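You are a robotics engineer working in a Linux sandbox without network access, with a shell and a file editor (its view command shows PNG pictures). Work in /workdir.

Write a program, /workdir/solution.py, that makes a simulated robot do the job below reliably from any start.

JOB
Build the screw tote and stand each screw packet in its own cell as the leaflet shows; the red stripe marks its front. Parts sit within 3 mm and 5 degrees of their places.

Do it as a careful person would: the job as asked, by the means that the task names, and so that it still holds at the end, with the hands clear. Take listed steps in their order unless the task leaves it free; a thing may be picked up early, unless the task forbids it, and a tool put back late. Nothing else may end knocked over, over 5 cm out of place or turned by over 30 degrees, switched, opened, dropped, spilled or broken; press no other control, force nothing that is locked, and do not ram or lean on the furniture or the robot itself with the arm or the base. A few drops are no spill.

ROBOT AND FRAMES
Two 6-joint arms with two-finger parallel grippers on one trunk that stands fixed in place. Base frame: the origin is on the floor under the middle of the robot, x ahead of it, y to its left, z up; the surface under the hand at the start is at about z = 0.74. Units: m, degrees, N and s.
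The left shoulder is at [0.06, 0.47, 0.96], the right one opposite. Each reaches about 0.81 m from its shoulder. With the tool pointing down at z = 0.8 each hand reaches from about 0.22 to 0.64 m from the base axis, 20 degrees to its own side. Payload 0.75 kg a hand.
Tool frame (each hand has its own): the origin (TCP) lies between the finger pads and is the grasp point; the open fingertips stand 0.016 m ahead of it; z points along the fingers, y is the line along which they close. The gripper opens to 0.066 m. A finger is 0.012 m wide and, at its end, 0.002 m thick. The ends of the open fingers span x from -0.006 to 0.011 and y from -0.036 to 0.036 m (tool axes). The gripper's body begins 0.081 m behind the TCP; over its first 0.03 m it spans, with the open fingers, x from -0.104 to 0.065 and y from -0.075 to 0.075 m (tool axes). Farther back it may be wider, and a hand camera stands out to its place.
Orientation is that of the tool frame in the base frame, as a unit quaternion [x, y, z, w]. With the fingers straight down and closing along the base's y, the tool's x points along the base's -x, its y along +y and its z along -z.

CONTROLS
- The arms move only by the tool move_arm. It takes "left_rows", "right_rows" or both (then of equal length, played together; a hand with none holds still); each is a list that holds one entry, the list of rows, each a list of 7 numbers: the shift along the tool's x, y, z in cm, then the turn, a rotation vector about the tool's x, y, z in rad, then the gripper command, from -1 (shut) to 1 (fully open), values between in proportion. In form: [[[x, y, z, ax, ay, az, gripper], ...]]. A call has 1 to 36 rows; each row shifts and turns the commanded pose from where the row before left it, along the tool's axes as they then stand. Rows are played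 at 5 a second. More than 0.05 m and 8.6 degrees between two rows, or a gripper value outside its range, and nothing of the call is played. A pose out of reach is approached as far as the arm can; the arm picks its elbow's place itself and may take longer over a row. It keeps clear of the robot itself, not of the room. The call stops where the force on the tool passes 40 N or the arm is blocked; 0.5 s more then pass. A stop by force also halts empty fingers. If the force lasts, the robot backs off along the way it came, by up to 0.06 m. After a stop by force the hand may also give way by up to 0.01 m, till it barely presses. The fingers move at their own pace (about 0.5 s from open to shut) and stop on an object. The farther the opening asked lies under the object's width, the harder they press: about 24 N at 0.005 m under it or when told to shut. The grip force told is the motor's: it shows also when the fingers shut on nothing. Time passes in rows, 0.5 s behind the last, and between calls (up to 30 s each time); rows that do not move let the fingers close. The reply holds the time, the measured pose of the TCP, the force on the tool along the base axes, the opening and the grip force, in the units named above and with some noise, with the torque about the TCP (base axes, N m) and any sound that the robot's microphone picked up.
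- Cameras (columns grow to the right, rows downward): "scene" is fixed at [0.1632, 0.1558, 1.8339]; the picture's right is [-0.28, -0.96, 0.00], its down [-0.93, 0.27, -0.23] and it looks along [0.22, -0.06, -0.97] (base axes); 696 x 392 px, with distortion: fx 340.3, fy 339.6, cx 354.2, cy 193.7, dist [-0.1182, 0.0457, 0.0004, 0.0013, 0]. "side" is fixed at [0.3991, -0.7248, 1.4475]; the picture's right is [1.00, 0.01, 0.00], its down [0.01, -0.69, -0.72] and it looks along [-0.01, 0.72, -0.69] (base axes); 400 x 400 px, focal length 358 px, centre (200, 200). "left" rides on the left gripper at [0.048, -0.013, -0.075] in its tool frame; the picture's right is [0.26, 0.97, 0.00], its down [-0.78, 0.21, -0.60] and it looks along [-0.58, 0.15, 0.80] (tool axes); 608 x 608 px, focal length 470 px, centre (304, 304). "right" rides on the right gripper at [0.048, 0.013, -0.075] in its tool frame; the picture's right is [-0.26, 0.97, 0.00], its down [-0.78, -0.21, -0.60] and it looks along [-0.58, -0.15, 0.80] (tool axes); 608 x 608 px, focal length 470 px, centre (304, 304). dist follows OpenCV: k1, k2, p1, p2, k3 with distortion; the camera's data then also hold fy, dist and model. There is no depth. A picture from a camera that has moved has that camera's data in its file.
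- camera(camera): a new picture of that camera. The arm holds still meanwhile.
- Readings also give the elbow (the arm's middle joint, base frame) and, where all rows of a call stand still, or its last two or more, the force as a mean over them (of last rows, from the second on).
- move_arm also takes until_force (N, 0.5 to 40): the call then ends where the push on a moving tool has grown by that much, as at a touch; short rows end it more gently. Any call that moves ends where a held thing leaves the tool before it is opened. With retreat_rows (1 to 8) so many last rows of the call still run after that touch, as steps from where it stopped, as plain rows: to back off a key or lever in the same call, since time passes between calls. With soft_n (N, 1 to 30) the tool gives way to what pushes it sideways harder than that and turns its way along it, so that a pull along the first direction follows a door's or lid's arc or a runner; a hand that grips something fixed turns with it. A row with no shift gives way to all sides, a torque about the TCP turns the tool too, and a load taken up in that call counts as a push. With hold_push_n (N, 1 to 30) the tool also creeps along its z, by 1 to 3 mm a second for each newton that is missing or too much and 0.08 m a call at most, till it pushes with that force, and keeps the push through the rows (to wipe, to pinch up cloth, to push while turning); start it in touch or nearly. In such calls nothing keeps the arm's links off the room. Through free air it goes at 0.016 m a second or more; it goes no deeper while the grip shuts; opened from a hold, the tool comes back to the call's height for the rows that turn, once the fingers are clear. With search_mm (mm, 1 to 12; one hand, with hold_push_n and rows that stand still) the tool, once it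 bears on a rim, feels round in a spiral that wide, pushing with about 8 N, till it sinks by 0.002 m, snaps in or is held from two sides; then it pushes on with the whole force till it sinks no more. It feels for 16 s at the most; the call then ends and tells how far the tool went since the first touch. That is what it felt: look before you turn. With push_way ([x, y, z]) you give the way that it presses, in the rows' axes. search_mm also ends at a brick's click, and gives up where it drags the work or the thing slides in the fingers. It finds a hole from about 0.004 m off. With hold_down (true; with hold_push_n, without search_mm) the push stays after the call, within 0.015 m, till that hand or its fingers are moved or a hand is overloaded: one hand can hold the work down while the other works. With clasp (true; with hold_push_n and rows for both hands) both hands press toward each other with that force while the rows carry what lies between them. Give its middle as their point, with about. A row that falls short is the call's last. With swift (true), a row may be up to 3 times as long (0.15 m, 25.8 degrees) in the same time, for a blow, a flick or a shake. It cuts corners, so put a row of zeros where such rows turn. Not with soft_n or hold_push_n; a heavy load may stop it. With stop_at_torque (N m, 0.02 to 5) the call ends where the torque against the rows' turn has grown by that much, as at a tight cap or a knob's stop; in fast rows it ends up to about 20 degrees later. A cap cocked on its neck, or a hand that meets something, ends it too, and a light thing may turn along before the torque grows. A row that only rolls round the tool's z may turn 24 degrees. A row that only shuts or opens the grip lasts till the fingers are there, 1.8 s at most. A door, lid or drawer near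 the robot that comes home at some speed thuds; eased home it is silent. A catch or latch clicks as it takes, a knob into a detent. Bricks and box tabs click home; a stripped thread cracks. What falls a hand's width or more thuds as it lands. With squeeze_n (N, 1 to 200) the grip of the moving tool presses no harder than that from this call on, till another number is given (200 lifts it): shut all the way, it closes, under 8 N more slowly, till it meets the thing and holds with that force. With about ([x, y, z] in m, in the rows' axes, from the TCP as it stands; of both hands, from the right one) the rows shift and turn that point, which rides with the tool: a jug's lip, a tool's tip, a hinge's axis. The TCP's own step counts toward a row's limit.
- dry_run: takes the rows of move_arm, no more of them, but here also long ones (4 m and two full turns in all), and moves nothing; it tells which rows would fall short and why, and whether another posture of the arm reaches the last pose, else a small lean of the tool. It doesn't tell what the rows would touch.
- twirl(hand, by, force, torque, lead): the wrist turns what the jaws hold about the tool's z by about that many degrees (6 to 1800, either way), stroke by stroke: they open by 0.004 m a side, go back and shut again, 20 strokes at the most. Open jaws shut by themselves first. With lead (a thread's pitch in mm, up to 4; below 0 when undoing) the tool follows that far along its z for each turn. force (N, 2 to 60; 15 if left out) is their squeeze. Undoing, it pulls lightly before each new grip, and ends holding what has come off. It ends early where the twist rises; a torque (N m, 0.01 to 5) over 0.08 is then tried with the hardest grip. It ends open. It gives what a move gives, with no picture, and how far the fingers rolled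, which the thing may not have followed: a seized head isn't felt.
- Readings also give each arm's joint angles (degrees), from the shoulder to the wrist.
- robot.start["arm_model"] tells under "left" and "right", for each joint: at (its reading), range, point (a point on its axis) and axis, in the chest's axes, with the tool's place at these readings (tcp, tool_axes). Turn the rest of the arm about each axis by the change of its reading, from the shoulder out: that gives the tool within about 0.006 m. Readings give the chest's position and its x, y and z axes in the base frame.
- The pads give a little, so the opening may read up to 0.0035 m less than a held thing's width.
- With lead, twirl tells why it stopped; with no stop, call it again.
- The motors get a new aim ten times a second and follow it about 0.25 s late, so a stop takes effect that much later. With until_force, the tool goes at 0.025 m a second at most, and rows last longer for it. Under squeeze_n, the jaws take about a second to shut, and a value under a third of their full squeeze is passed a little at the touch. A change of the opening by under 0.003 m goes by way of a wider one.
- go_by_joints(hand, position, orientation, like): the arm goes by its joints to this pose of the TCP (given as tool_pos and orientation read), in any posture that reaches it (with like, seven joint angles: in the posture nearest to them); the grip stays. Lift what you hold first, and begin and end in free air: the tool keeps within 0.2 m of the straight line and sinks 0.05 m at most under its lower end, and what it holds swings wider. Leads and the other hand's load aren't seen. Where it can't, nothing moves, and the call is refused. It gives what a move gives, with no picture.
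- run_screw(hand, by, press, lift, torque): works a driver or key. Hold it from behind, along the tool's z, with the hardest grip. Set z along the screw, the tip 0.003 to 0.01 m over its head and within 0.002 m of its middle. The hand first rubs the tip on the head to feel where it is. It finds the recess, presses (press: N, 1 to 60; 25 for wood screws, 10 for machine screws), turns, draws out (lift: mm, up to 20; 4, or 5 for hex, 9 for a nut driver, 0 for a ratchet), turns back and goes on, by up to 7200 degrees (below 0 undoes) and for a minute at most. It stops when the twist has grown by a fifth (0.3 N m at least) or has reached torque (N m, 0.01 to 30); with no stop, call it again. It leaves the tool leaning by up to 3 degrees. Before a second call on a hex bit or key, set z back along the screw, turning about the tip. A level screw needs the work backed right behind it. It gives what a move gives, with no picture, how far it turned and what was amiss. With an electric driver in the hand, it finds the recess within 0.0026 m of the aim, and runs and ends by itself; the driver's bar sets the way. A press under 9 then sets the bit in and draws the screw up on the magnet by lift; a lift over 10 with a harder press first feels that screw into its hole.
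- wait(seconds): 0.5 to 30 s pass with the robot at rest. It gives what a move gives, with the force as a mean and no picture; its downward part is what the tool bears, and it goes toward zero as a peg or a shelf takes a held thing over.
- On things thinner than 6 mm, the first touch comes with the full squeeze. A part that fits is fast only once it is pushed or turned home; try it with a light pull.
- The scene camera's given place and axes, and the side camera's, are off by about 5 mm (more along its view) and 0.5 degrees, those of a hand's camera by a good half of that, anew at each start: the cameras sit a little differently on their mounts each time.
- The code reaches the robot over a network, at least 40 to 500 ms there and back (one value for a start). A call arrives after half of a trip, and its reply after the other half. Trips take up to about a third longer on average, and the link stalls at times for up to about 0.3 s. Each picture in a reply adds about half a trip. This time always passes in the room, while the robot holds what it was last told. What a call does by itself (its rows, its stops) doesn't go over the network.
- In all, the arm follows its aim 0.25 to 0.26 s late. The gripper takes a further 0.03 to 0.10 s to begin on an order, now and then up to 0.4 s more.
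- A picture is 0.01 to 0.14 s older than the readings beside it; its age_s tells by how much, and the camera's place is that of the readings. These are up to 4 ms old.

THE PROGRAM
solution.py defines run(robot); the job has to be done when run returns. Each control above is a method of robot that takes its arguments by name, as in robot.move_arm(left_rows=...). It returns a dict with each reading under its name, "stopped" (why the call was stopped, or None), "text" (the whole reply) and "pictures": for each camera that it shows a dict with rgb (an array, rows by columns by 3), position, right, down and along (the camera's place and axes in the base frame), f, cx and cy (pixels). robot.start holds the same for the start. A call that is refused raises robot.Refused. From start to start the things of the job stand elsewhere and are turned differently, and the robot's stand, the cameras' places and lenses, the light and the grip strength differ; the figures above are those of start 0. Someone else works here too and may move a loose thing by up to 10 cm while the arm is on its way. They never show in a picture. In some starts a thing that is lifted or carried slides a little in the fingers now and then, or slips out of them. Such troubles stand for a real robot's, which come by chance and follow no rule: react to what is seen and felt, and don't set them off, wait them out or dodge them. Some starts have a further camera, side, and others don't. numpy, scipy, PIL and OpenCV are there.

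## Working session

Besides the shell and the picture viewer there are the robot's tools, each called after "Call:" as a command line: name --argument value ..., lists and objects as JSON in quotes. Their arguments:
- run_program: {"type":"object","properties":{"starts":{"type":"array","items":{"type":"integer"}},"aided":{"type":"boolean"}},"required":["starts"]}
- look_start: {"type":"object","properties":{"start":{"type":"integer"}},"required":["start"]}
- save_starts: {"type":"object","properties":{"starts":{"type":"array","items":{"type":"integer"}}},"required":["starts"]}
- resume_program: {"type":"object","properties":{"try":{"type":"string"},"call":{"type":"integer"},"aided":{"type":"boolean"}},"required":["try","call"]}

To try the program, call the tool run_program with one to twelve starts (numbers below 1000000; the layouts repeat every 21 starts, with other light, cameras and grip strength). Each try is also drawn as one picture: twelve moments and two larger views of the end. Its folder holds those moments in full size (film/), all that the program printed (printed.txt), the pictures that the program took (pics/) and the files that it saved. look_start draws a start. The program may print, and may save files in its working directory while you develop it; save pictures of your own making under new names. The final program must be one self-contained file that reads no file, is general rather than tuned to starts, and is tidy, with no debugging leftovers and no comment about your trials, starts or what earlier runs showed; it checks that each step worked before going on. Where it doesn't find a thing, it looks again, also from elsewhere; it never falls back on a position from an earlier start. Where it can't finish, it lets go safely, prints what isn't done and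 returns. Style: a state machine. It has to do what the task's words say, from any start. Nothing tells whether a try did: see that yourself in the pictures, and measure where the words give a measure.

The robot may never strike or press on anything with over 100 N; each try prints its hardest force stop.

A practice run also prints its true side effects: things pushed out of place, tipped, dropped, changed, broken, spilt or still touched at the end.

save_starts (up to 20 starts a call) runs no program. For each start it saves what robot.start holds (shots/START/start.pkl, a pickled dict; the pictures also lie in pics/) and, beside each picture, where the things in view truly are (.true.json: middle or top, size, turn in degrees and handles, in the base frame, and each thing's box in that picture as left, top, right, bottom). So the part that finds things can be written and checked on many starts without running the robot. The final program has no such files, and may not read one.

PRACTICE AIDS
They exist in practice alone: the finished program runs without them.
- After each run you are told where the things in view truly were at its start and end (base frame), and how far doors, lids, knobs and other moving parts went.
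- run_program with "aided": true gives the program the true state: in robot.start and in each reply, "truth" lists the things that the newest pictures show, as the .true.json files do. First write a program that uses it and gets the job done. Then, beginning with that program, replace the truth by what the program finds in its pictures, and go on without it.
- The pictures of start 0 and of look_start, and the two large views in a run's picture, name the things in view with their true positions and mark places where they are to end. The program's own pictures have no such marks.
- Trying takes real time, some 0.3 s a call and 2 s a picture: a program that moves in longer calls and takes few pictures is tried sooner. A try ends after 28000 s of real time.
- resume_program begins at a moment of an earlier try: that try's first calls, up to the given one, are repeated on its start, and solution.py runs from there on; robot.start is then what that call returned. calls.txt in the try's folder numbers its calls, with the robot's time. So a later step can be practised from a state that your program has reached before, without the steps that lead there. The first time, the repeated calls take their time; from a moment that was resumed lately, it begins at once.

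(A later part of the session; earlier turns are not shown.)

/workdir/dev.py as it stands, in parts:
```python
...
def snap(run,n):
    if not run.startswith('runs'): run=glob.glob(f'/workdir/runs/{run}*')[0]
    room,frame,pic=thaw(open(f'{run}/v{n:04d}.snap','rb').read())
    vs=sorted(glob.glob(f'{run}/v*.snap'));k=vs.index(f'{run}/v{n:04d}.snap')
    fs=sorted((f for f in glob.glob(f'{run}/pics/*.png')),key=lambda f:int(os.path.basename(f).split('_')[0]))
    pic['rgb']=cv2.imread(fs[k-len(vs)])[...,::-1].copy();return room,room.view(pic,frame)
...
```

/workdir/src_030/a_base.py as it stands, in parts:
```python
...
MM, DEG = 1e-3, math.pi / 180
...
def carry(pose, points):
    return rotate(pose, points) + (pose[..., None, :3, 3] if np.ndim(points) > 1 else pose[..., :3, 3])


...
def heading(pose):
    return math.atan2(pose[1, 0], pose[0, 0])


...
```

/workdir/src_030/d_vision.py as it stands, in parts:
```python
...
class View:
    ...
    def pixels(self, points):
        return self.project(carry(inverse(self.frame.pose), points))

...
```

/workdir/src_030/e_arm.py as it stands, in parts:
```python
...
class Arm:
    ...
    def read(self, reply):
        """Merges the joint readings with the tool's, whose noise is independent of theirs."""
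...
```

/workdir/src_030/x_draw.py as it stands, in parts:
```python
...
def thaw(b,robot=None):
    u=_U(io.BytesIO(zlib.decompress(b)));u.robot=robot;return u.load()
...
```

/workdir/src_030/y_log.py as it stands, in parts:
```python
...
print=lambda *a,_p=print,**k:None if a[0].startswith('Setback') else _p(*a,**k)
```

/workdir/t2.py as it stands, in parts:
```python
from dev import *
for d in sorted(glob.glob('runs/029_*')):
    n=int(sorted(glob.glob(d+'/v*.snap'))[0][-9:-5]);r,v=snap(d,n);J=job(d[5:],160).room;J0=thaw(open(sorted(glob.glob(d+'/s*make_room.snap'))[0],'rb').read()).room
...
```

```bash
cd /workdir && grep -n "may_lean\|astray" src/*.py; sed -n '/^class Thing/,$p' src/c_belief.py; grep -n "HOLDER" src/b_parts.py; ls runs/030_start200014/pics/*.png | xargs -n1 basename | sort -n | sed -n 1,110p | tr '\n' ' '
```

```text
src/c_belief.py:101:        self.astray = False     # it has gone missing, and may have fallen over
src/c_belief.py:110:    def may_lean(self):
src/c_belief.py:111:        return self.astray and len(self.shape.attitudes) > 1
src/f_room.py:164:        eye = carry(inward, view.frame.pose[:3, 3]) if thing.found or thing.astray else Z
src/f_room.py:194:                   for attitude in (shape.attitudes if thing.astray else [IDENTITY])]
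src/f_room.py:225:        thing.found, thing.checked, thing.astray = False, False, True
src/f_room.py:239:        if thing.may_lean:
src/h_skills.py:100:        if thing.may_lean and not thing.checked:
src/h_skills.py:103:            if thing.facing_known if thing.checked else thing.may_lean:
src/i_job.py:186:        spots = [thing.middle * [1, 1, 0] + TABLE_Z * Z for thing in missing if thing.astray]
src/i_job.py:300:        self.thing.astray, self.thing.checked = True, False
src/i_job.py:376:                thing.astray, thing.checked, arm.held = True, False, None
class Thing(Frame):
    def __init__(self, belief, shape):
        super().__init__(belief, None, IDENTITY, spread(1, 1))
        self.shape, self.name = shape, shape.name
        self.found = False      # its place is known at least roughly
        self.checked = False    # a hand's camera has seen it there
        self.astray = False     # it has gone missing, and may have fallen over
        self.seat = None        # its place on the tote, once it sits there
        self.facing = np.zeros(len(shape.facings))      # votes for each way round

    @property
    def middle(self):
        return carry(self.pose, self.shape.middle)

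    @property
    def may_lean(self):
        return self.astray and len(self.shape.attitudes) > 1

    @property
    def facing_known(self):
        return len(self.facing) == 1 or self.facing[0] - self.facing[1:].max() >= 1


class Solids:
    """The boxes of some shapes at some poses."""

    def __init__(self, placed):
        placed = list(placed)
        poses = np.concatenate([pose @ shift(shape.boxes[:, 0]) for shape, pose in placed] + [np.zeros((0, 4, 4))])
        self.half = np.concatenate([shape.boxes[:, 1] for shape, _ in placed] + [np.zeros((0, 3))])
        self.middle, self.inward = poses[:, :3, 3], inverse(poses)
        self.extent = dot(np.abs(poses[:, :3, :3]), self.half[:, None])

    @classmethod
    def of(cls, things):
        return cls((thing.shape, thing.pose) for thing in things)

    def near(self, points, margin):
        return ((self.middle - self.extent < points.max(0) + margin) &
                (self.middle + self.extent > points.min(0) - margin)).all(1)

    def distance(self, points, limit=.08):
        """From each point to the nearest box, up to a limit; below zero inside one."""
        flat = points.reshape(-1, 3)
        near = self.near(flat, limit)
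        beyond = np.abs(carry(self.inward[near], flat)) - self.half[near, None]
        outside = np.maximum(beyond, 0)
        distance = np.sqrt(dot(outside, outside)) + np.minimum(beyond.max(-1), 0)
        return distance.min(0, initial=limit).reshape(points.shape[:-1])

    def free_share(self, eye, points):
        """How much of the way from the eye to each point is free."""
        near = self.near(np.vstack([points, eye]), 0)
        start, half = carry(self.inward[near], eye)[:, None], self.half[near, None] - .3 * MM
        way = carry(self.inward[near], points) - start + 1e-12
        first, second = (-half - start) / way, (half - start) / way
        enter, leave = np.minimum(first, second).max(-1), np.maximum(first, second).min(-1)
        return np.where(np.maximum(enter, 0) < leave, enter, 1).min(0, initial=1)

    def hide(self, eye, points):
        """Which of the points lie behind a box as seen from the eye."""
        return self.free_share(eye, points) < 1
134:HOLDER_HOLES, HOLDER_HEIGHT = (-82.5, -27.5, 27.5, 82.5), 20
214:    shape = Shape('holder', 'pine', [HALF_TURN], [0], step=7).block(105, 20, 0, HOLDER_HEIGHT)
215:    for x in HOLDER_HOLES:
216:        shape.hole(rectangle(8, 8, x), 0, HOLDER_HEIGHT)
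220:FLOOR, POST, HANDLE, RAIL, HOLDER = floor_shape(), post_shape(), handle_shape(), rail_shape(), holder_shape()
226:HOLDER_SLOTS = [(POST, pose) for pose in shift(grid(HOLDER_HOLES, [0], [HOLDER_HEIGHT]) * MM)]
000_left.png 000_right.png 000_scene.png 000_side.png 007_scene.png 011_left.png 015_left.png 019_left.png 023_left.png 029_right.png 033_right.png 037_right.png 041_right.png 045_left.png 049_left.png 053_left.png 057_left.png 061_left.png 064_left.png 069_left.png 073_right.png 076_right.png 080_right.png 083_right.png 087_right.png 090_right.png 094_right.png 098_scene.png 101_left.png 105_left.png 108_left.png 112_right.png 113_scene.png 119_left.png 122_left.png 126_left.png 129_right.png 133_scene.png 136_left.png 139_left.png 143_right.png 146_left.png 150_right.png 153_right.png 156_right.png 160_left.png 163_left.png 166_left.png 170_right.png 173_right.png 176_left.png 179_left.png 183_left.png 188_scene.png 191_left.png 194_right.png 198_left.png 201_right.png 204_right.png 207_left.png 211_right.png 214_right.png 217_right.png 221_right.png 224_left.png 227_right.png 230_right.png 234_left.png 237_left.png 240_left.png 243_right.png 247_right.png 250_left.png 253_left.png 256_left.png 257_scene.png 260_right.png 276_right.png 281_scene.png 284_left.png 297_left.png 302_scene.png 306_left.png 324_scene.png 328_left.png 331_left.png 335_right.png 338_left.png 339_scene.png 344_right.png 358_right.png 363_scene.png 367_right.png 371_right.png 383_right.png 388_scene.png 391_left.png 405_scene.png 408_scene.png 412_right.png 415_right.png 418_right.png 421_right.png 424_right.png 427_right.png 431_right.png 434_right.png 437_right.png 441_left.png 444_left.png 
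```

```bash
cd /workdir && cat src/e_arm.py; cat src/y_log.py; cat dev.py
```

```text
# ---------------------------------------------------------------------------------------------
# The arms
# ---------------------------------------------------------------------------------------------

UPPER_ARM, FOREARM, HAND = np.array([.05955, 0, .3]), .3, .1997
JOINT_AXES = (2, 1, 1, 0, 1, 0)
LINKS = (IDENTITY, shift(UPPER_ARM) @ about(1, -math.pi / 2), shift(FOREARM * X), IDENTITY, IDENTITY,
         shift(HAND * X) @ about(1, math.pi / 2))
LOWEST, HIGHEST = np.array([[-165, -60, 30, -166, 12, -166], [165, 69, 160, 166, 119, 166]]) * DEG
OPEN = .066
FINGERTIP = np.array([2.9, 0, 16]) * MM
CAMERA_MOUNTS = {'left': motion(np.array([.04828, -.01274, -.07438, -.5445, -.4188, 1.2634])),
                 'right': motion(np.array([.04837, .01282, -.07484, -.4492, -.5831, 1.7600]))}
# A finger's sections in mm: z, its inner and outer face, and its two rims.
FINGER = np.array([[16, 0, 1.5, -2.1, 7.9], [-30, 5, 22, -20, 17], [-41, 6.2, 25, -24, 22], [-50, 7, 26, -28, 30],
                   [-61, 7.5, 26, -30, 30], [-72, 7.5, 26, -21, 20]])
# Balls that hold the rest of the hand: x, y, z and radius in mm.
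HAND_BALLS = np.array([*[(x, y, -85, 14) for x in (-9, 9) for y in range(-68, 69, 17)],
                       (52, -12, -86, 23), (52, 12, -86, 23), (30, 0, -105, 25), (-88, -11, -117, 22),
                       (-88, 11, -117, 22), (-52, 0, -122, 28), (0, 0, -125, 42), (0, 0, -160, 44),
                       (0, 0, -200, 48)]) * MM


def chain(joints):
    """The frames of the six joints and of the tool, from the shoulder."""
    frames = [np.broadcast_to(IDENTITY, joints.shape[:-1] + (4, 4))]
    for i, (axis, link) in enumerate(zip(JOINT_AXES, LINKS)):
        frames.append(frames[-1] @ about(axis, joints[..., i]) @ link)
    return frames


def unchain(pose):
    """The joint angles for a tool pose; the arm is stretched toward one that is out of reach."""
    wrist = pose[..., :3, 3] - HAND * pose[..., :3, 2]
    span, upper = np.clip(norm(wrist, axis=-1), .05, .603), norm(UPPER_ARM)
    waist, rise = np.arctan2(wrist[..., 1], wrist[..., 0]), np.arcsin(unit(wrist)[..., 2])
    shoulder = math.atan2(UPPER_ARM[2], UPPER_ARM[0]) - rise
    shoulder -= np.arccos((upper ** 2 + span ** 2 - FOREARM ** 2) / (2 * upper * span))
    pitch = np.arccos((FOREARM ** 2 + span ** 2 - upper ** 2) / (2 * FOREARM * span)) - rise
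    rest = about(1, -pitch) @ about(2, -waist) @ pose @ about(1, -math.pi / 2)
    return np.stack([waist, shoulder, pitch + math.pi / 2 - shoulder, np.arctan2(rest[..., 1, 0], -rest[..., 2, 0]),
                     np.arccos(np.clip(rest[..., 0, 0], -1, 1)), np.arctan2(rest[..., 0, 1], rest[..., 0, 2])], -1)


def twists(frames):
    """The motion that each joint gives to everything beyond it."""
    axes = np.array([frame[:3, axis] for frame, axis in zip(frames, JOINT_AXES)])
    return np.c_[np.cross([frame[:3, 3] for frame in frames[:6]], axes), axes].T


def burden(joints):
    """The torque of the arm's own weight at each joint."""
    frames = chain(joints)
    torque, moves = np.zeros(6), twists(frames)
    for link, point, mass in ((2, (-.075, 0, .04), .8), (3, (-.115, 0, 0), .73), (6, (-.02, 0, -.1), .7)):
        lift = moves[2] + np.cross(moves[3:].T, carry(frames[link], np.array(point)))[:, 2]
        torque[:link] -= 9.81 * mass * lift[:link]
    return torque


def finger_section(z, side, width):
    inner, outer, left, right = (np.interp(-z, -FINGER[:, 0], column) for column in FINGER.T[1:])
    return (grid((left, right), (inner, outer), [z]) * MM + width / 2 * Y) * [1, side, 1]


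@functools.lru_cache(maxsize=256)
def hand_balls(width):
    balls = []
    for side, z in itertools.product((-1, 1), (15.3, 13, 10, 6, 1, -5, -12, -20, -29, -38, -47, -57, -66)):
        corners = finger_section(z, side, width)
        low, high = corners.min(0), corners.max(0)
        radius = (high[1] - low[1]) / 2
        balls += [(x, low[1] + radius, low[2], radius) for x in np.linspace(low[0] + radius, high[0] - radius, 3)]
    return np.vstack([balls, HAND_BALLS])


class Stopped(Trouble):
    """The robot ended a move early."""


class Arm:
    """An arm whose true pose differs from its readings, and whose joints stick within a dead band."""
    DRIFT = spread(.35, .08)

    def __init__(self, robot, belief, side):
        self.robot, self.belief, self.side = robot, belief, side
        self.outward = 1 if side == 'left' else -1
        self.signs = np.array([-self.outward, 1, 1, -self.outward, 1, -self.outward])
        self.shoulder = np.array([.06, .47 * self.outward, .96])
        self.base = Frame(belief, None, shift(self.shoulder), spread((6, 6, 4), .35))
        self.zeros = belief.add(np.array([1.2, .7, .7, 3, 2.5, 3.5]) * DEG)
        self.sag = belief.add(np.array([.01, .05, .12, .3, .3, 1.5]) * DEG)
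        self.drift = Frame(belief, self, IDENTITY, self.DRIFT)
        self.tool = Frame(belief, self.drift, IDENTITY, self.DRIFT)
        self.camera = Frame(belief, self.tool, CAMERA_MOUNTS[side], spread(3.3, .3))
        self.other = self.held = self.joints = self.command = None
        self.claims = []    # joint angles that the other arm has to leave room for
        self.grip = OPEN
        self.bias = np.zeros((2, 6))    # learnt: where each joint stops, going down and going up
        self.read(robot.start)

    @property
    def error(self):
        return self.belief.mean[self.zeros] + self.belief.mean[self.sag] * self.torque

    @property
    def pose(self):
        return self.base.pose @ chain(self.joints + self.error)[-1]

    def jacobian(self):
        out, moves = self.base.jacobian(), adjoint(self.base.pose) @ twists(chain(self.joints + self.error))
        out[:, self.zeros], out[:, self.sag] = moves, moves * self.torque
        return out

    def tool_at(self, joints):
        return self.base.pose @ chain(joints + self.error)[-1] @ self.drift.local @ self.tool.local

    def solve(self, poses):
        """The readings that put the tool at these poses."""
        return unchain(inverse(self.base.pose) @ poses @ inverse(self.drift.local @ self.tool.local)) - self.error

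    def eased(self, poses):
        """The tool poses, leant a little about a point ahead of the fingers where the arm would be fully stretched."""
        wrist, pivot = carry(poses, -HAND * Z) - self.base.pose[:3, 3], shift(carry(poses, .07 * Z))
        angle = np.clip((norm(wrist, axis=-1, keepdims=True) - .593) / (HAND + .07), 0, 3.5 * DEG)
        return pivot @ turn(angle * np.cross(poses[..., :3, 2], unit(wrist))) @ inverse(pivot) @ poses

    @staticmethod
    def leeway(joints):
        """How far the joints are inside their ranges; below zero the pose is out of reach."""
        return np.minimum(joints - LOWEST, HIGHEST - joints).min(-1)

    def balls(self, joints, width, told=False):
        """The middles and radii of balls that hold the hand and the arm, truly or as the readings tell."""
        frames, base = (chain(joints), shift(self.shoulder)) if told else (chain(joints + self.error), self.base.pose)
        steps, hand = np.linspace(0, 1, 7)[:-1, None], hand_balls(round(width, 4))
        tool = base @ frames[6] @ self.drift.local @ self.tool.local
        middles = [carry(tool, hand[:, :3]), carry(base @ frames[3], (steps - 1) * FOREARM * X),
                   carry(base @ frames[2], (1 - steps) * [-UPPER_ARM[2], 0, UPPER_ARM[0]])[..., 3:, :]]
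        return np.concatenate(middles, -2), np.r_[hand[:, 3], [.045] * 9]

    def note(self, joints, sigmas):
        moved = 0 if self.joints is None else norm(joints - self.joints)
        self.joints, self.torque = joints, burden(joints)
        self.belief.fade(self.drift.slot, math.exp(-moved / 1.5), self.DRIFT)
        self.belief.fade(self.tool.slot, 0, sigmas)

    def read(self, reply):
        """Merges the joint readings with the tool's, whose noise is independent of theirs."""
        self.angles = list(reply[f'{self.side}_joint angles'])
        joints = np.delete(self.angles, 2) * DEG * self.signs
        told = shift(reply[f'{self.side}_tool_pos'])
        told[:3, :3] = Rotation.from_quat(reply[f'{self.side}_orientation']).as_matrix()
        frames, sigmas = chain(joints), spread(.3, .115)
        tool = shift(self.shoulder) @ frames[-1]
        slopes = np.vstack([adjoint(inverse(frames[-1])) @ twists(frames) / sigmas[:, None], np.eye(6) / (.06 * DEG)])
        self.note(joints + np.linalg.lstsq(slopes, np.r_[offset(tool, told) / sigmas, np.zeros(6)], None)[0],
                  spread(.27, .06))
        self.width = reply[f'{self.side}_width']

    def photograph(self):
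        """A picture; its camera data tell the joints more finely than the readings do."""
        picture = self.robot.camera(camera=self.side)['pictures'][self.side]
        joints = unchain(shift(-self.shoulder) @ camera_pose(picture) @ inverse(CAMERA_MOUNTS[self.side]))
        if np.abs(joints - self.joints).max() < 10 * DEG:
            self.note(joints, spread(.05, .015))
        return picture

    def band(self, joints):
        """How far each joint ends from its command, after going down and after going up."""
        load = burden(joints)[1]
        middle = np.array([0, -.1 + .235 * load, .25, 0, .1, 0]) * DEG
        half = np.array([.15, .42 + .118 * load, .45, .25, .25, .15]) * DEG
        return middle + np.array([half, -half]) + self.bias

    def neutral(self, joints):
        return joints - self.band(joints).mean(0)

    def sync(self):
        """Gives the arm a known command that leaves it where it is; rows only add to the last one."""
        joints = self.neutral(self.joints)
        pose = shift(self.shoulder) @ chain(joints)[-1]
        self.command = self.joints
        with contextlib.suppress(self.robot.Refused):
            self.read(self.robot.go_by_joints(hand=self.side, position=pose[:3, 3].tolist(), like=self.angles,
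                                              orientation=Rotation.from_matrix(pose[:3, :3]).as_quat().tolist()))
            self.command = joints

    def send(self, commands):
        """Plays joint commands as rows of the tool."""
        if self.command is None:
            self.sync()
        points, self.lesson = [self.command], None
        for goal in commands:
            step = offset(chain(points[-1])[-1], chain(goal)[-1])
            points.extend(np.linspace(points[-1], goal, 2 + int(max(norm(step[:3]) / .046, norm(step[3:]) / .142)))[1:])
        poses = chain(np.array(points))[-1]
        rows = np.c_[offset(poses[:-1], poses[1:]) * [100, 100, 100, 1, 1, 1],
                     np.full(len(poses) - 1, np.clip(2 * self.grip / OPEN - 1, -1, 1))].tolist()
        for first in range(0, len(rows), 36):
            self.command = None
            reply = self.robot.move_arm(**{f'{self.side}_rows': [rows[first:first + 36]]})
            self.read(reply)
            self.other.read(reply)
            if reply['stopped'] or 'out of reach' in reply['text']:
                raise Stopped(f'the {self.side} arm stopped: {reply["stopped"] or "out of reach"}')
        self.command = points[-1]

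    def commands(self, path):
        """The commands that lead the joints along a path, across their dead bands."""
        out, at, way = [], self.joints, np.zeros(6)
        for joints in path:
            moving = np.abs(joints - at) > .012 * DEG
            way, at = np.where(moving, np.sign(joints - at), way), np.where(moving, joints, at)
            down, up = self.band(joints)
            out.append(joints - (down * (1 - way) + up * (1 + way)) / 2)
        return out, way

    def follow(self, path, free=True):
        """Moves along a path and ends in the middle of the dead band, where the arm does not creep."""
        commands, way = self.commands(path)
        self.send(commands + [commands[-1], self.neutral(path[-1])])
        self.bias += .4 * free * np.clip(self.joints - path[-1], -.6 * DEG, .6 * DEG) * [way < 0, way > 0]
        self.bias = np.clip(self.bias, -.7 * DEG, .7 * DEG)

    def line(self, pose, step, start):
        """The joints along a straight line to a tool pose."""
        whole = offset(start, pose)
        count = 1 + int((norm(whole[:3]) + .1 * norm(whole[3:])) / step)
        path = self.solve(start @ motion(np.linspace(0, 1, count + 1)[1:, None] * whole))
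        if self.leeway(path).min() < -7 * DEG or np.abs(np.diff(path, axis=0)).max(initial=0) > 45 * DEG:
            raise Trouble(f'the {self.side} arm cannot follow a line there')
        return path

    def glide(self, *poses, step=.012, free=True):
        starts = [self.tool.pose, *poses]
        self.follow(np.concatenate([self.line(end, step, start) for start, end in zip(starts, poses)]), free)

    def settle(self, pose, within=.8 * MM):
        for patience in (1, 1, 1.3, 2, 3):
            if norm(offset(self.tool.pose, pose)[:3] * [1, 1, .7]) > within * patience:
                self.glide(pose)

    def set_grip(self, width):
        if OPEN - 4 * MM < width < self.grip:       # from their stop, the fingers do not make so small a step
            self.set_grip(width - 5 * MM)
        if width != self.grip:
            self.grip = width
            self.send([self.neutral(self.joints)] * 2)


def camera_pose(picture):
    pose = shift(picture['position'])
    pose[:3, :3] = Rotation.from_matrix(np.array([picture[k] for k in ('right', 'down', 'along')]).T).as_matrix()
    return pose
import time as _t,traceback as _tb,os as _os
np.set_printoptions(linewidth=200,suppress=True,precision=2)
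class DEV: limit=3600;mute=False;n=1;t=0;job=None;f=None;pic=0;moves=[];stop=None;truth=None;robot=None;views=[];t0=_t.time();resume=None;exp=None
def log(*a):
    if DEV.mute: return
    if DEV.f is None: DEV.f=open('log.txt','w')
    print(f'[{DEV.n} {DEV.t:.0f}]',*a,file=DEV.f,flush=True)
def six(v): return np.r_[v[:3]/MM,v[3:]/DEG].round(2)
def flush():
    for name,v,room,pic in DEV.views:
        cv2.imwrite(f'o{name}.jpg',draw(v,room.present),[1,88])
    DEV.views.clear()
class Proxy:
    def __init__(s,r): s.r=r;s.start=r.start;s.Refused=r.Refused
    def __getattr__(s,k):
        def f(**kw):
            if k!='camera': flush()
            r=getattr(s.r,k)(**kw);DEV.n+=1;DEV.t=r.get('time_s',DEV.t)
            if k=='camera': r['pictures'][kw['camera']].update(n=DEV.n,truth=r.get('truth'))
            else:
                DEV.last=r;odd={a:b for a,b in r.items() if not a.startswith(('left_','right_','chest','text','time_s','pictures','truth')) and b and 'joints allow' not in a and a!='stops so far'}
                if odd: log('REPLY',odd,r['text'][:300].replace('\n',' | ') if r['stopped'] else '')
            return r
        return f
def wrap(cls,name):
    def deco(fn):
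        old=getattr(cls,name);new=lambda s,*a,**k:fn(old,s,*a,**k);new.__name__=name;setattr(cls,name,new)
    return deco
@wrap(Room,'view')
def _(old,s,pic,frame):
    v=old(s,pic,frame);v.n=pic.get('n',0);DEV.views.append((f'{v.n:04d}',v,s,pic))
    s2=s.belief.cov;s.belief.cov=s2.astype(np.float32) if 0 else s2
    open(f'v{v.n:04d}.snap','wb').write(freeze((s,frame,{k:x for k,x in pic.items() if k!='rgb'}),DEV.robot));return v
@wrap(Room,'follow')
def _(old,s,v,th,*a):
    b=inverse(v.frame.pose)@th[0].pose;f=old(s,v,th,*a)
    log(f'    fit@{v.n} {th[0].name} n{f.count} q{f.quality:.2f} z{f.state@f.state:.0f}',six(offset(b,inverse(v.frame.pose)@th[0].pose)).round(1));return f
@wrap(Room,'sight')
def _(old,s,v,th,*a):
    r=old(s,v,th,*a);log(f'    sight@{v.n} {th.name} {r[1]:.2f}',r[0][:3,3]/MM);return r
@wrap(Arm,'follow')
def _(old,s,path,*a,**k):
    q=s.joints;c,way=s.commands(path);r=old(s,path,*a,**k);DEV.moves.append((s.side,DEV.n,q,path[-1],c[-1],way,s.joints,s.held and s.held.name,len(path),path[-1]-(path[-2] if len(path)>1 else q)))
    log(f'      move {s.side} rows{len(path)} to',(s.tool.pose[:3,3]/MM).round(1),'err',((s.tool.pose-s.tool_at(path[-1]))[:3,3]/MM).round(1),'dq',(s.joints-path[-1])/DEG,'w',s.width);return r
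def _plan(old,s,th,*a,**k):
    t=_t.process_time();m=old(s,th,*a,**k);ln=lambda p:round(math.degrees(math.acos(np.clip(-(p@m.grasp)[2,2],-1,1))))
    log(f'  PLAN {th.name} {m.arm.side} from',(th.middle/MM).round(),'to',(m.target[:3,3]/MM).round(),'lean',ln(th.pose),ln(m.target),'at',(carry(m.grasp,PINCH)/MM).round(),'w',m.width,'final',m.final,[(x.arm.side[0],*(carry(x.grasp,PINCH)/MM).round().tolist()) for x in (m.onward,m.onward and m.onward.onward) if x],f'{_t.process_time()-t:.1f}s');return m
wrap(Planner,'carry')(_plan);wrap(Planner,'relay')(_plan)
@wrap(Room,'locate')
def _(old,s,views,th):
    open(f'l{DEV.n:04d}.snap','wb').write(freeze((s,th,[v.n for v in views],[v.covered for v in views]),DEV.robot))
    a=th.middle;DEV.mute=True;old(s,views,th);DEV.mute=False
    log('  LOCATE',th.name,th.checked,f'{DEV.score:.2f}',(a/MM).round(),'->',(th.middle/MM).round(),th.pose[2,:3],[round(float(Fit(v,[th],s.present).quality),2) for v in views])
    cv2.imwrite(f'l{DEV.n:04d}.jpg',np.hstack([draw(v,s.present,focus=[th]) for v in views]))
@wrap(Fall,'search')
def _(old,s):
    r=old(s);DEV.score=r[1];return r
@wrap(Insertion,'look')
def _(old,s,*a):
    r=old(s,*a);log('  ERR',s.thing.name,r,six(s.error),'sd',six(s.thing.doubt(s.floor)));return r
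@wrap(Room,'audit')
def _(old,s,views,th):
    DEV.mute=True;r=old(s,views,th);fs=[Fit(v,[th],s.present) for v in views];DEV.mute=False
    log('  AUDIT',th.name,r,f'{th.seat.misfit():.2f}',six(offset(th.seat.local,th.local)).round(1),[(f.count,round(float(f.quality),2)) for f in fs]);return r
def _state(name):
    @wrap(Job,name)
    def _(old,s):
        log('STATE',name,s.thing and s.thing.name,f'real {_t.time()-DEV.t0:.0f} cpu {_t.process_time():.0f}');open(f's{DEV.n:04d}_{name}.snap','wb').write(freeze(s,DEV.robot))
        if name in('choose','tidy') and s.thing and s.thing.seat: log('  SEATED',s.thing.name,six(offset(s.thing.seat.local,s.thing.local)))
        if DEV.stop and DEV.stop(s,name) or _t.time()-DEV.t0>DEV.limit: raise KeyboardInterrupt
        try: return old(s)
        except (Trouble,DEV.robot.Refused) as e: log('TROUBLE',e,[f.name for f in _tb.extract_tb(e.__traceback__) if f.name not in('_','<lambda>')]);raise
for _n in [k for k,v in vars(Job).items() if callable(v) and v.__code__.co_argcount==1 and k not in('run','floor_way','floor_routes','headway','decide','after_setback','carry_on') and k[0]!='_']: _state(_n)
def run(robot):
    DEV.robot=robot=Proxy(robot)
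    try:
        if DEV.resume:
            import base64;job=thaw(base64.b64decode(DEV.resume),robot)
        else: job=Job(robot)
        DEV.job=job
        DEV.exp(job) if DEV.exp else job.run()
    except KeyboardInterrupt: pass
    except Exception as e: log('CRASH',repr(e),[f'{f.name}:{f.line}' for f in _tb.extract_tb(e.__traceback__) if f.name not in('_','<lambda>','run')][-3:]);print('CRASH',repr(e))
    flush();pickle.dump(DEV.moves,open('moves.pkl','wb'));log('END',f'real {_t.time()-DEV.t0:.0f}')
print=lambda *a,_p=print,**k:None if a[0].startswith('Setback') else _p(*a,**k)
"""offline helpers: from dev import *"""
import glob,pickle,json,sys,time,types
import numpy as np,cv2
from mont import mont
def source(dev=False): return '\n\n'.join(open(f).read() for f in sorted(glob.glob('/workdir/src/[a-w]_*.py')))
S=types.ModuleType('sol');sys.modules['sol']=S
open('/tmp/sol.py','w').write(source()+'\n\n'+open('/workdir/src/x_draw.py').read());exec(compile(open('/tmp/sol.py').read(),'/tmp/sol.py','exec'),S.__dict__)
globals().update({k:v for k,v in S.__dict__.items() if not k.startswith('__')})
np.set_printoptions(linewidth=200,suppress=True,precision=2)
class Fake:
    class Refused(Exception): pass
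    def __init__(s,start): s.start=start
import os
def picfile(run,n):
    """the picture taken by log call n"""
    calls=[l.split() for l in open(f'{run}/calls.txt')];k=sum(c[3]=='camera' for c in calls[:n-1+FIRST(run)])-sum(c[3]=='camera' for c in calls[:FIRST(run)])
    fs=sorted((f for f in glob.glob(f'{run}/pics/*.png') if not os.path.basename(f).startswith('000')),key=lambda f:int(os.path.basename(f).split('_')[0]))
    return fs[k-1]
def FIRST(run): return 0
def snap(run,n):
    if not run.startswith('runs'): run=glob.glob(f'/workdir/runs/{run}*')[0]
    room,frame,pic=thaw(open(f'{run}/v{n:04d}.snap','rb').read())
    vs=sorted(glob.glob(f'{run}/v*.snap'));k=vs.index(f'{run}/v{n:04d}.snap')
    fs=sorted((f for f in glob.glob(f'{run}/pics/*.png')),key=lambda f:int(os.path.basename(f).split('_')[0]))
    pic['rgb']=cv2.imread(fs[k-len(vs)])[...,::-1].copy();return room,room.view(pic,frame)
def top(room,marks=(),name=None):
    im=np.full((560,1100,3),255,np.uint8);P=lambda p:np.c_[550-p[:,1]*700,660-p[:,0]*700].astype(np.int32)
    t=room.table;cv2.polylines(im,[cv2.convexHull(P(grid(t[:,0],t[:,1])))],True,(0,0,0))
    for a in room.arms:
        cv2.circle(im,tuple(map(int,P(a.shoulder[None])[0])),int(.595*700),(200,200,200))
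        m,r=a.balls(a.joints,a.width)
        for c,k in zip(P(m),r): cv2.circle(im,tuple(map(int,c)),int(k*700),(230,230,230))
    C=dict(red=(0,0,255),orange=(0,128,255),yellow=(0,200,200),green=(0,160,0),blue=(255,0,0),purple=(200,0,160))
    for sh,po in [(t.shape,t.pose) for t in room.present]+[room.leaflet]:
        for c in carry(po,sh.corners).reshape(-1,8,3): cv2.polylines(im,[cv2.convexHull(P(c))],True,C.get(sh.tint,(40,70,110)),1,cv2.LINE_AA)
    for c in P(np.array(marks).reshape(-1,3)): cv2.circle(im,tuple(map(int,c)),2,(0,0,0),-1)
    if name: cv2.imwrite(name,im)
    return im
import traceback as _T
sys.excepthook=lambda t,e,tb:print('EXC',repr(e)[:200],[f'{f.name}:{f.line[:70]}' for f in _T.extract_tb(tb)][-2:])
def job(run,n):
    """the last job snapshot at or before call n"""
    f=[f for f in sorted(glob.glob(f'/workdir/runs/{run}/s*.snap')) if int(os.path.basename(f)[1:5])<=n][-1];return thaw(open(f,'rb').read())
```

```bash
cd /workdir && r=runs/030_start200014; python3 mont.py v/m.png 3 0.75 $r/o0079.jpg $r/o0082.jpg $r/o0085.jpg $r/o0094.jpg $r/o0194.jpg $r/o0266.jpg; python3 mont.py v/m2.png 1 2 $r/o0006.jpg; sed -n '125,150p;195,228p' src/b_parts.py
```

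```text
    def resting(self, attitude, spot, level=TABLE_Z):
        """The pose with this attitude whose middle is over the spot and whose foot is on the level."""
        height = level - rotate(attitude, self.corners - self.middle)[..., 2].min(-1)
        return shift(spot * [1, 1, 0] + np.multiply.outer(height, Z)) @ attitude @ shift(-self.middle)


POST_X, POST_Y, SLOT_X, CELL_X, CELL_Y = 107, 62, 33, 66.5, 28
TENON, POST_TOP, PEG_TOP, SLOT_DEPTH, RACK_FOOT, RACK_PITCH = 13.7, 44.3, 63.3, 10, 8, 40
HOLDER_HOLES, HOLDER_HEIGHT = (-82.5, -27.5, 27.5, 82.5), 20
UPRIGHT = (X, Z, -Y)
ANY_WAY_UP = [about(axis, math.pi) for axis in range(3)]


def floor_shape():
    shape = Shape('floor', 'pine', step=7).prism(rectangle(125, 80), -14, 0, caps=(1,)).box(125, 80, -18, 0)
    for x, y in grid((-POST_X, POST_X), (-POST_Y, POST_Y)):
        shape.hole(rectangle(7.3, 7.3, x, y), 0, 0).pinch([(x, math.copysign(74.65, y), -1.5)], Y, 10.7, 12)
    for x in (-SLOT_X, SLOT_X):
        shape.hole(rectangle(3.3, 58.5, x), 0, 0)
    for a, b in itertools.pairwise([(-50, -80, 0), (-50, -68.5, 0), (50, -68.5, 0), (50, -80, 0)]):
        shape.edge(a, b, Z, Z)
    for y in (0, 20, 38):
        shape.pinch({(0, -y, -1.5), (0, y, -1.5)}, X, 2 * SLOT_X - 6.6, y / 200)
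    return shape.tinted(grid(range(-35, 36, 10), (-77, -75, -73), [0]), 'red')

    shape = Shape('rail', 'brown', ANY_WAY_UP, [0]).block(74, 11, 0, 16)
    for x in (-POST_Y, POST_Y):
        shape.hole(circle(4.8, x), 0, 16, caps=(-1, 1))
    for x in (0, -20, 20, -45, 45):
        shape.pinch([(x, 0, 8)], Y, 22, (x / 35) ** 2).pinch([(x, 0, 8)], Z, 16, (x / 35) ** 2)
    return shape.pinch([(0, 0, 4), (0, 0, 12)], Y, 22, 1)


def packet_shape(colour):
    shape = Shape('packet', colour, [HALF_TURN], [0, 1]).block(26, 21, 0, 66)
    shape.facings = [IDENTITY, raised(about(1, math.pi), .066)]
    for z, cost, face in ((54, 1, None), (60.5, .3, None), (62.5, 1, None), (66, 8, Z)):
        shape.pinch([(0, y, z) for y in (-10, 10)], X, 52, cost, face)
    for z in (14, 33, 52):
        shape.pinch([(0, 0, z)], X, 52).pinch([(0, 0, z)], Y, 42)
    return shape


def holder_shape():
    shape = Shape('holder', 'pine', [HALF_TURN], [0], step=7).block(105, 20, 0, HOLDER_HEIGHT)
    for x in HOLDER_HOLES:
        shape.hole(rectangle(8, 8, x), 0, HOLDER_HEIGHT)
    return shape.pinch([(0, 0, 10)], Y, 40).pinch([(-40, 0, 10), (40, 0, 10)], Y, 40, 1)


FLOOR, POST, HANDLE, RAIL, HOLDER = floor_shape(), post_shape(), handle_shape(), rail_shape(), holder_shape()
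LONG_WALL, SHORT_WALL = board_shape('long wall', 'pine', 100.5, 44), board_shape('short wall', 'pine', 55.5, 44)
DIVIDER = board_shape('divider', 'brown', 58, 52.4, [(5.7, 52.4), (3.7, 50.4), (3.7, 30.6)], [HALF_TURN])
BOARDS = (LONG_WALL, SHORT_WALL, DIVIDER, HANDLE)
PACKETS = {colour: packet_shape(colour) for colour in COLOURS}
RACK = Shape('rack', 'wood').box(50, 136, 0, 23)
HOLDER_SLOTS = [(POST, pose) for pose in shift(grid(HOLDER_HOLES, [0], [HOLDER_HEIGHT]) * MM)]
RACK_SLOTS = [(shape, shift(np.array([0, (i - 3) * RACK_PITCH, RACK_FOOT]) * MM)) for i, shape in
              enumerate([LONG_WALL, LONG_WALL, SHORT_WALL, SHORT_WALL, DIVIDER, DIVIDER, HANDLE])]
```

View /workdir/v/m.png

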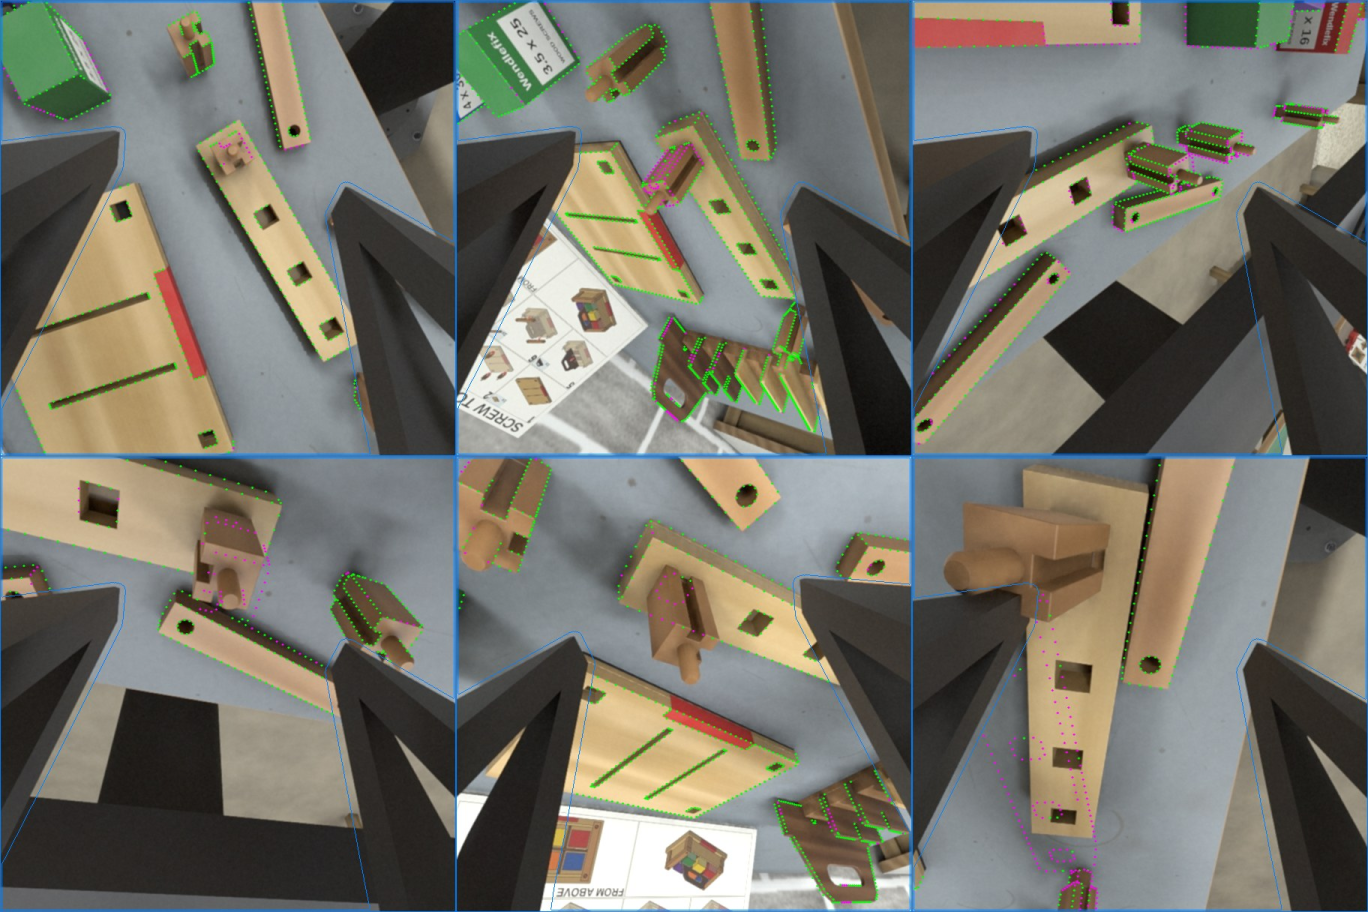

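View /workdir/v/m2.png

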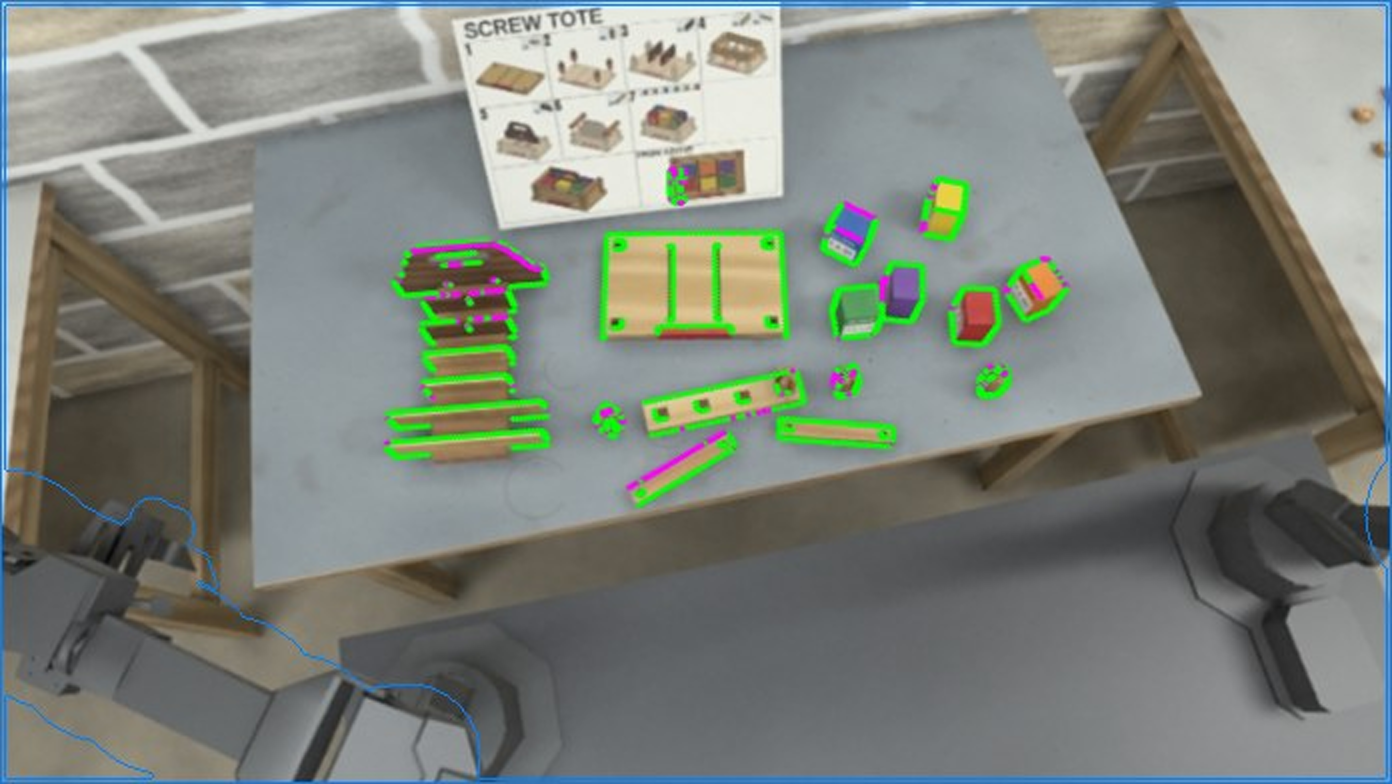

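```bash
cd /workdir && export OMP_NUM_THREADS=1 OPENBLAS_NUM_THREADS=1 && cat > t_leaf.py <<'E'
from dev import *
ims=[]
for run in sorted(glob.glob('runs/029_*')+glob.glob('runs/030_*')):
    fs=sorted(glob.glob(run+'/v*.snap'));n=int(fs[0][-9:-5]);room,v=snap(run,n)
    r2=thaw(open(fs[3],'rb').read())[0];sh,po=r2.leaflet
    im=cv2.imread(sorted(glob.glob(run+'/pics/00[1-9]_scene.png'))[0])
    for c in carry(po,sh.corners).reshape(-1,8,3): cv2.polylines(im,[cv2.convexHull(v.pixels(c).astype(np.int32))],True,(0,0,255),1)
    cv2.putText(im,run[-6:],(150,190),0,.5,(0,255,255));ims.append(im[:200,130:530])
    print(run[-6:],po[:2,3].round(3),round(heading(po)/DEG),r2.table[0].round(3))
cv2.imwrite('v/m.png',np.vstack([np.hstack(ims[i:i+4]) for i in range(0,24,4)]))
E
python3 t_leaf.py; sed -n '/^def post_shape/,/^def board/p' src/b_parts.py; W=150 ./lg 030_start200006 172 190 '.' | cut -c1-150; W=150 ./lg 030_start200028 836 848 '.' | cut -c1-150
```

```text
200004 [ 0.69 -0.03] -78 [ 0.22 -0.59]
200007 [0.76 0.19] -94 [ 0.32 -0.55]
200012 [0.69 0.02] -80 [ 0.26 -0.64]
200013 [0.72 0.07] -92 [ 0.27 -0.59]
200015 [0.68 0.26] -86 [ 0.23 -0.39]
200016 [ 0.63 -0.05] -97 [ 0.22 -0.65]
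200017 [0.73 0.04] -94 [ 0.28 -0.65]
200018 [ 0.64 -0.  ] -89 [ 0.22 -0.64]
200019 [0.74 0.02] -87 [ 0.27 -0.57]
200020 [0.67 0.04] -89 [ 0.22 -0.59]
200022 [0.71 0.03] -96 [ 0.27 -0.55]
tart59 [ 0.73 -0.05] -91 [ 0.27 -0.65]
200005 [0.67 0.17] -74 [ 0.22 -0.53]
200006 [0.71 0.04] -82 [ 0.26 -0.69]
200008 [0.67 0.1 ] -90 [ 0.22 -0.61]
200009 [0.68 0.07] -87 [ 0.22 -0.64]
200010 [ 0.7  -0.06] -80 [ 0.23 -0.6 ]
200011 [0.69 0.01] -86 [ 0.23 -0.7 ]
200014 [0.73 0.17] -94 [ 0.28 -0.55]
200021 [ 0.72 -0.04] -91 [ 0.27 -0.66]
200023 [0.73 0.08] -84 [ 0.27 -0.61]
200024 [0.67 0.2 ] -90 [ 0.23 -0.5 ]
200028 [0.75 0.21] -93 [ 0.32 -0.54]
200037 [ 0.62 -0.03] -98 [ 0.21 -0.64]
def post_shape():
    """The grooves face +x and +y."""
    gap, root = 3.5, 6
    body = [(-11, -11), (11, -11), (11, -gap), (root, -gap), (root, gap), (11, gap),
            (11, 11), (gap, 11), (gap, root), (-gap, root), (-gap, 11), (-11, 11)]
    shape = Shape('post', 'brown', lying=[0], step=4).prism(body, 0, POST_TOP).box(11, 11, 0, POST_TOP)
    shape.facings = about(2, np.arange(4) * math.pi / 2)
    shape.block(7, 7, -TENON, 0, caps=(-1,)).box(2.8, 2.8, POST_TOP, PEG_TOP)
    for radius in (-4, 4):
        shape.edge((0, 0, POST_TOP), (0, 0, PEG_TOP - 2), 0 * Z, 0 * Z, radius)
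    for closing in (X, Y):
        shape.pinch([(0, 0, 30)], closing, 22).pinch([(0, 0, 38), (0, 0, 8)], closing, 22, .6)
    for angle in np.arange(0, 180, 22.5) * DEG:
        shape.pinch([(0, 0, POST_TOP + 8)], rotate(about(2, angle), X), 8, 3)
    return shape


def board_shape(kind, tint, half, height, top=(), symmetries=ANY_WAY_UP):
[173 338] move right rows9 to [307.5 -41.9 819.4] err [-1.4 0.1 -0.1] dq [0.15 -0.01 0.03 0.06 0.13 0.19] w 0.064
[173 338] STATE choose holder
[174 338] PLAN post left from [480 120 779.] to [282 65 758.] lean 0 0 at [0 0 30.] w 0.022 final True [] 0.3s
[174 338] STATE pick post
[175 342] move left rows15 to [481 119 848.3] err [-0.1 1 1.6] dq [0.05 -0.29 0.23 0.06 0.05 0.08] w 0.0328
[178 345] fit@178 post n43 q0.95 z2 [0.5 0.2 -0 -0.1 -0.1 0.4]
[180 348] move left rows6 to [481.1 118.6 819.9] err [-0 0.8 1.1] dq [0.07 -0.24 0.25 -0.03 -0.06 0.06] w 0.0328
[181 350] move left rows4 to [481 118.5 798.7] err [-0.1 0.7 1.9] dq [0.05 -0.37 0.34 -0.01 -0.08 0.07] w 0.0328
[182 352] move left rows1 to [480.5 118.9 797.6] err [-0.6 1.1 0.8] dq [0.05 -0.23 0.29 -0.02 0.06 0.07] w 0.0328
[183 353] move left rows1 to [483.1 116.9 798.7] err [1.9 -1 1.9] dq [0.06 0.13 -0.62 -0.03 0.25 0.07] w 0.0328
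[184 354] move left rows1 to [482.7 116.1 798.9] err [1.6 -1.7 2.1] dq [-0.04 0.11 -0.65 -0 0.23 -0.03] w 0.0328
[185 356] move left rows1 to [482.5 116.1 800.6] err [1.4 -1.7 3.8] dq [-0.1 -0.17 -0.42 0.17 0.16 -0.14] w 0.0328
[186 357] move left rows1 to [479.6 118.4 792.9] err [-1.6 0.5 -4 ] dq [-0.1 0.26 0.3 0.11 -0.24 -0.14] w 0.0328
[186 357] TROUBLE the fingers do not get around the post ['pick', 'pick']
[186 357] STATE recover post
[188 361] move left rows9 to [480.1 118.2 844.5] err [0.3 0.1 1.5] dq [0.03 -0.3 0.26 0 -0.25 0.11] w 0.0408
[188 361] STATE take_stock post
[189 363] move left rows6 to [449 148.5 838.6] err [-1.3 -0.3 -0.9] dq [-0.14 -0.01 0.21 0.06 -0.12 -0.22] w 0.0408
[837 1506] fit@837 orange packet n36 q1.00 z3 [-0.6 0.7 -0.2 -0.2 -0.1 0 ]
[840 1511] move right rows5 to [413.5 -246.6 828.6] err [1.5 1.4 -0.6] dq [0.11 0.29 -0.49 -0.15 0.01 0.13] w 0.063
[841 1512] move right rows1 to [412.9 -245.7 828.4] err [1 2.4 -0.8] dq [0.12 0.25 -0.44 0.15 -0.1 -0.06] w 0.063
[842 1513] move right rows1 to [412 -247.9 829.4] err [0.1 0.1 0.2] dq [0.06 -0.01 -0.01 -0.12 0.01 0.14] w 0.063
[843 1515] move right rows4 to [402.7 -257.2 809.9] err [-1.4 -1.3 -0.2] dq [-0.04 -0.17 0.46 -0.01 -0.1 -0.05] w 0.063
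[844 1517] move right rows1 to [405.6 -255.5 810.6] err [1.5 0.3 0.5] dq [-0.05 0.03 -0.26 -0.06 -0.01 -0.08] w 0.063
[845 1518] move right rows1 to [404.6 -256.7 810.2] err [0.5 -0.9 0 ] dq [-0.12 -0.01 0.01 -0.03 0 -0.07] w 0.063
[846 1519] TROUBLE the fingers have not got the orange packet ['pick', 'pick', 'grip']
[846 1519] STATE recover orange packet
[848 1523] move right rows9 to [422.1 -238.2 854.4] err [-0.6 0.7 0.5] dq [0.07 -0.14 0.12 0.11 -0.08 0.07] w 0.0079
[848 1523] STATE take_stock orange packet
```

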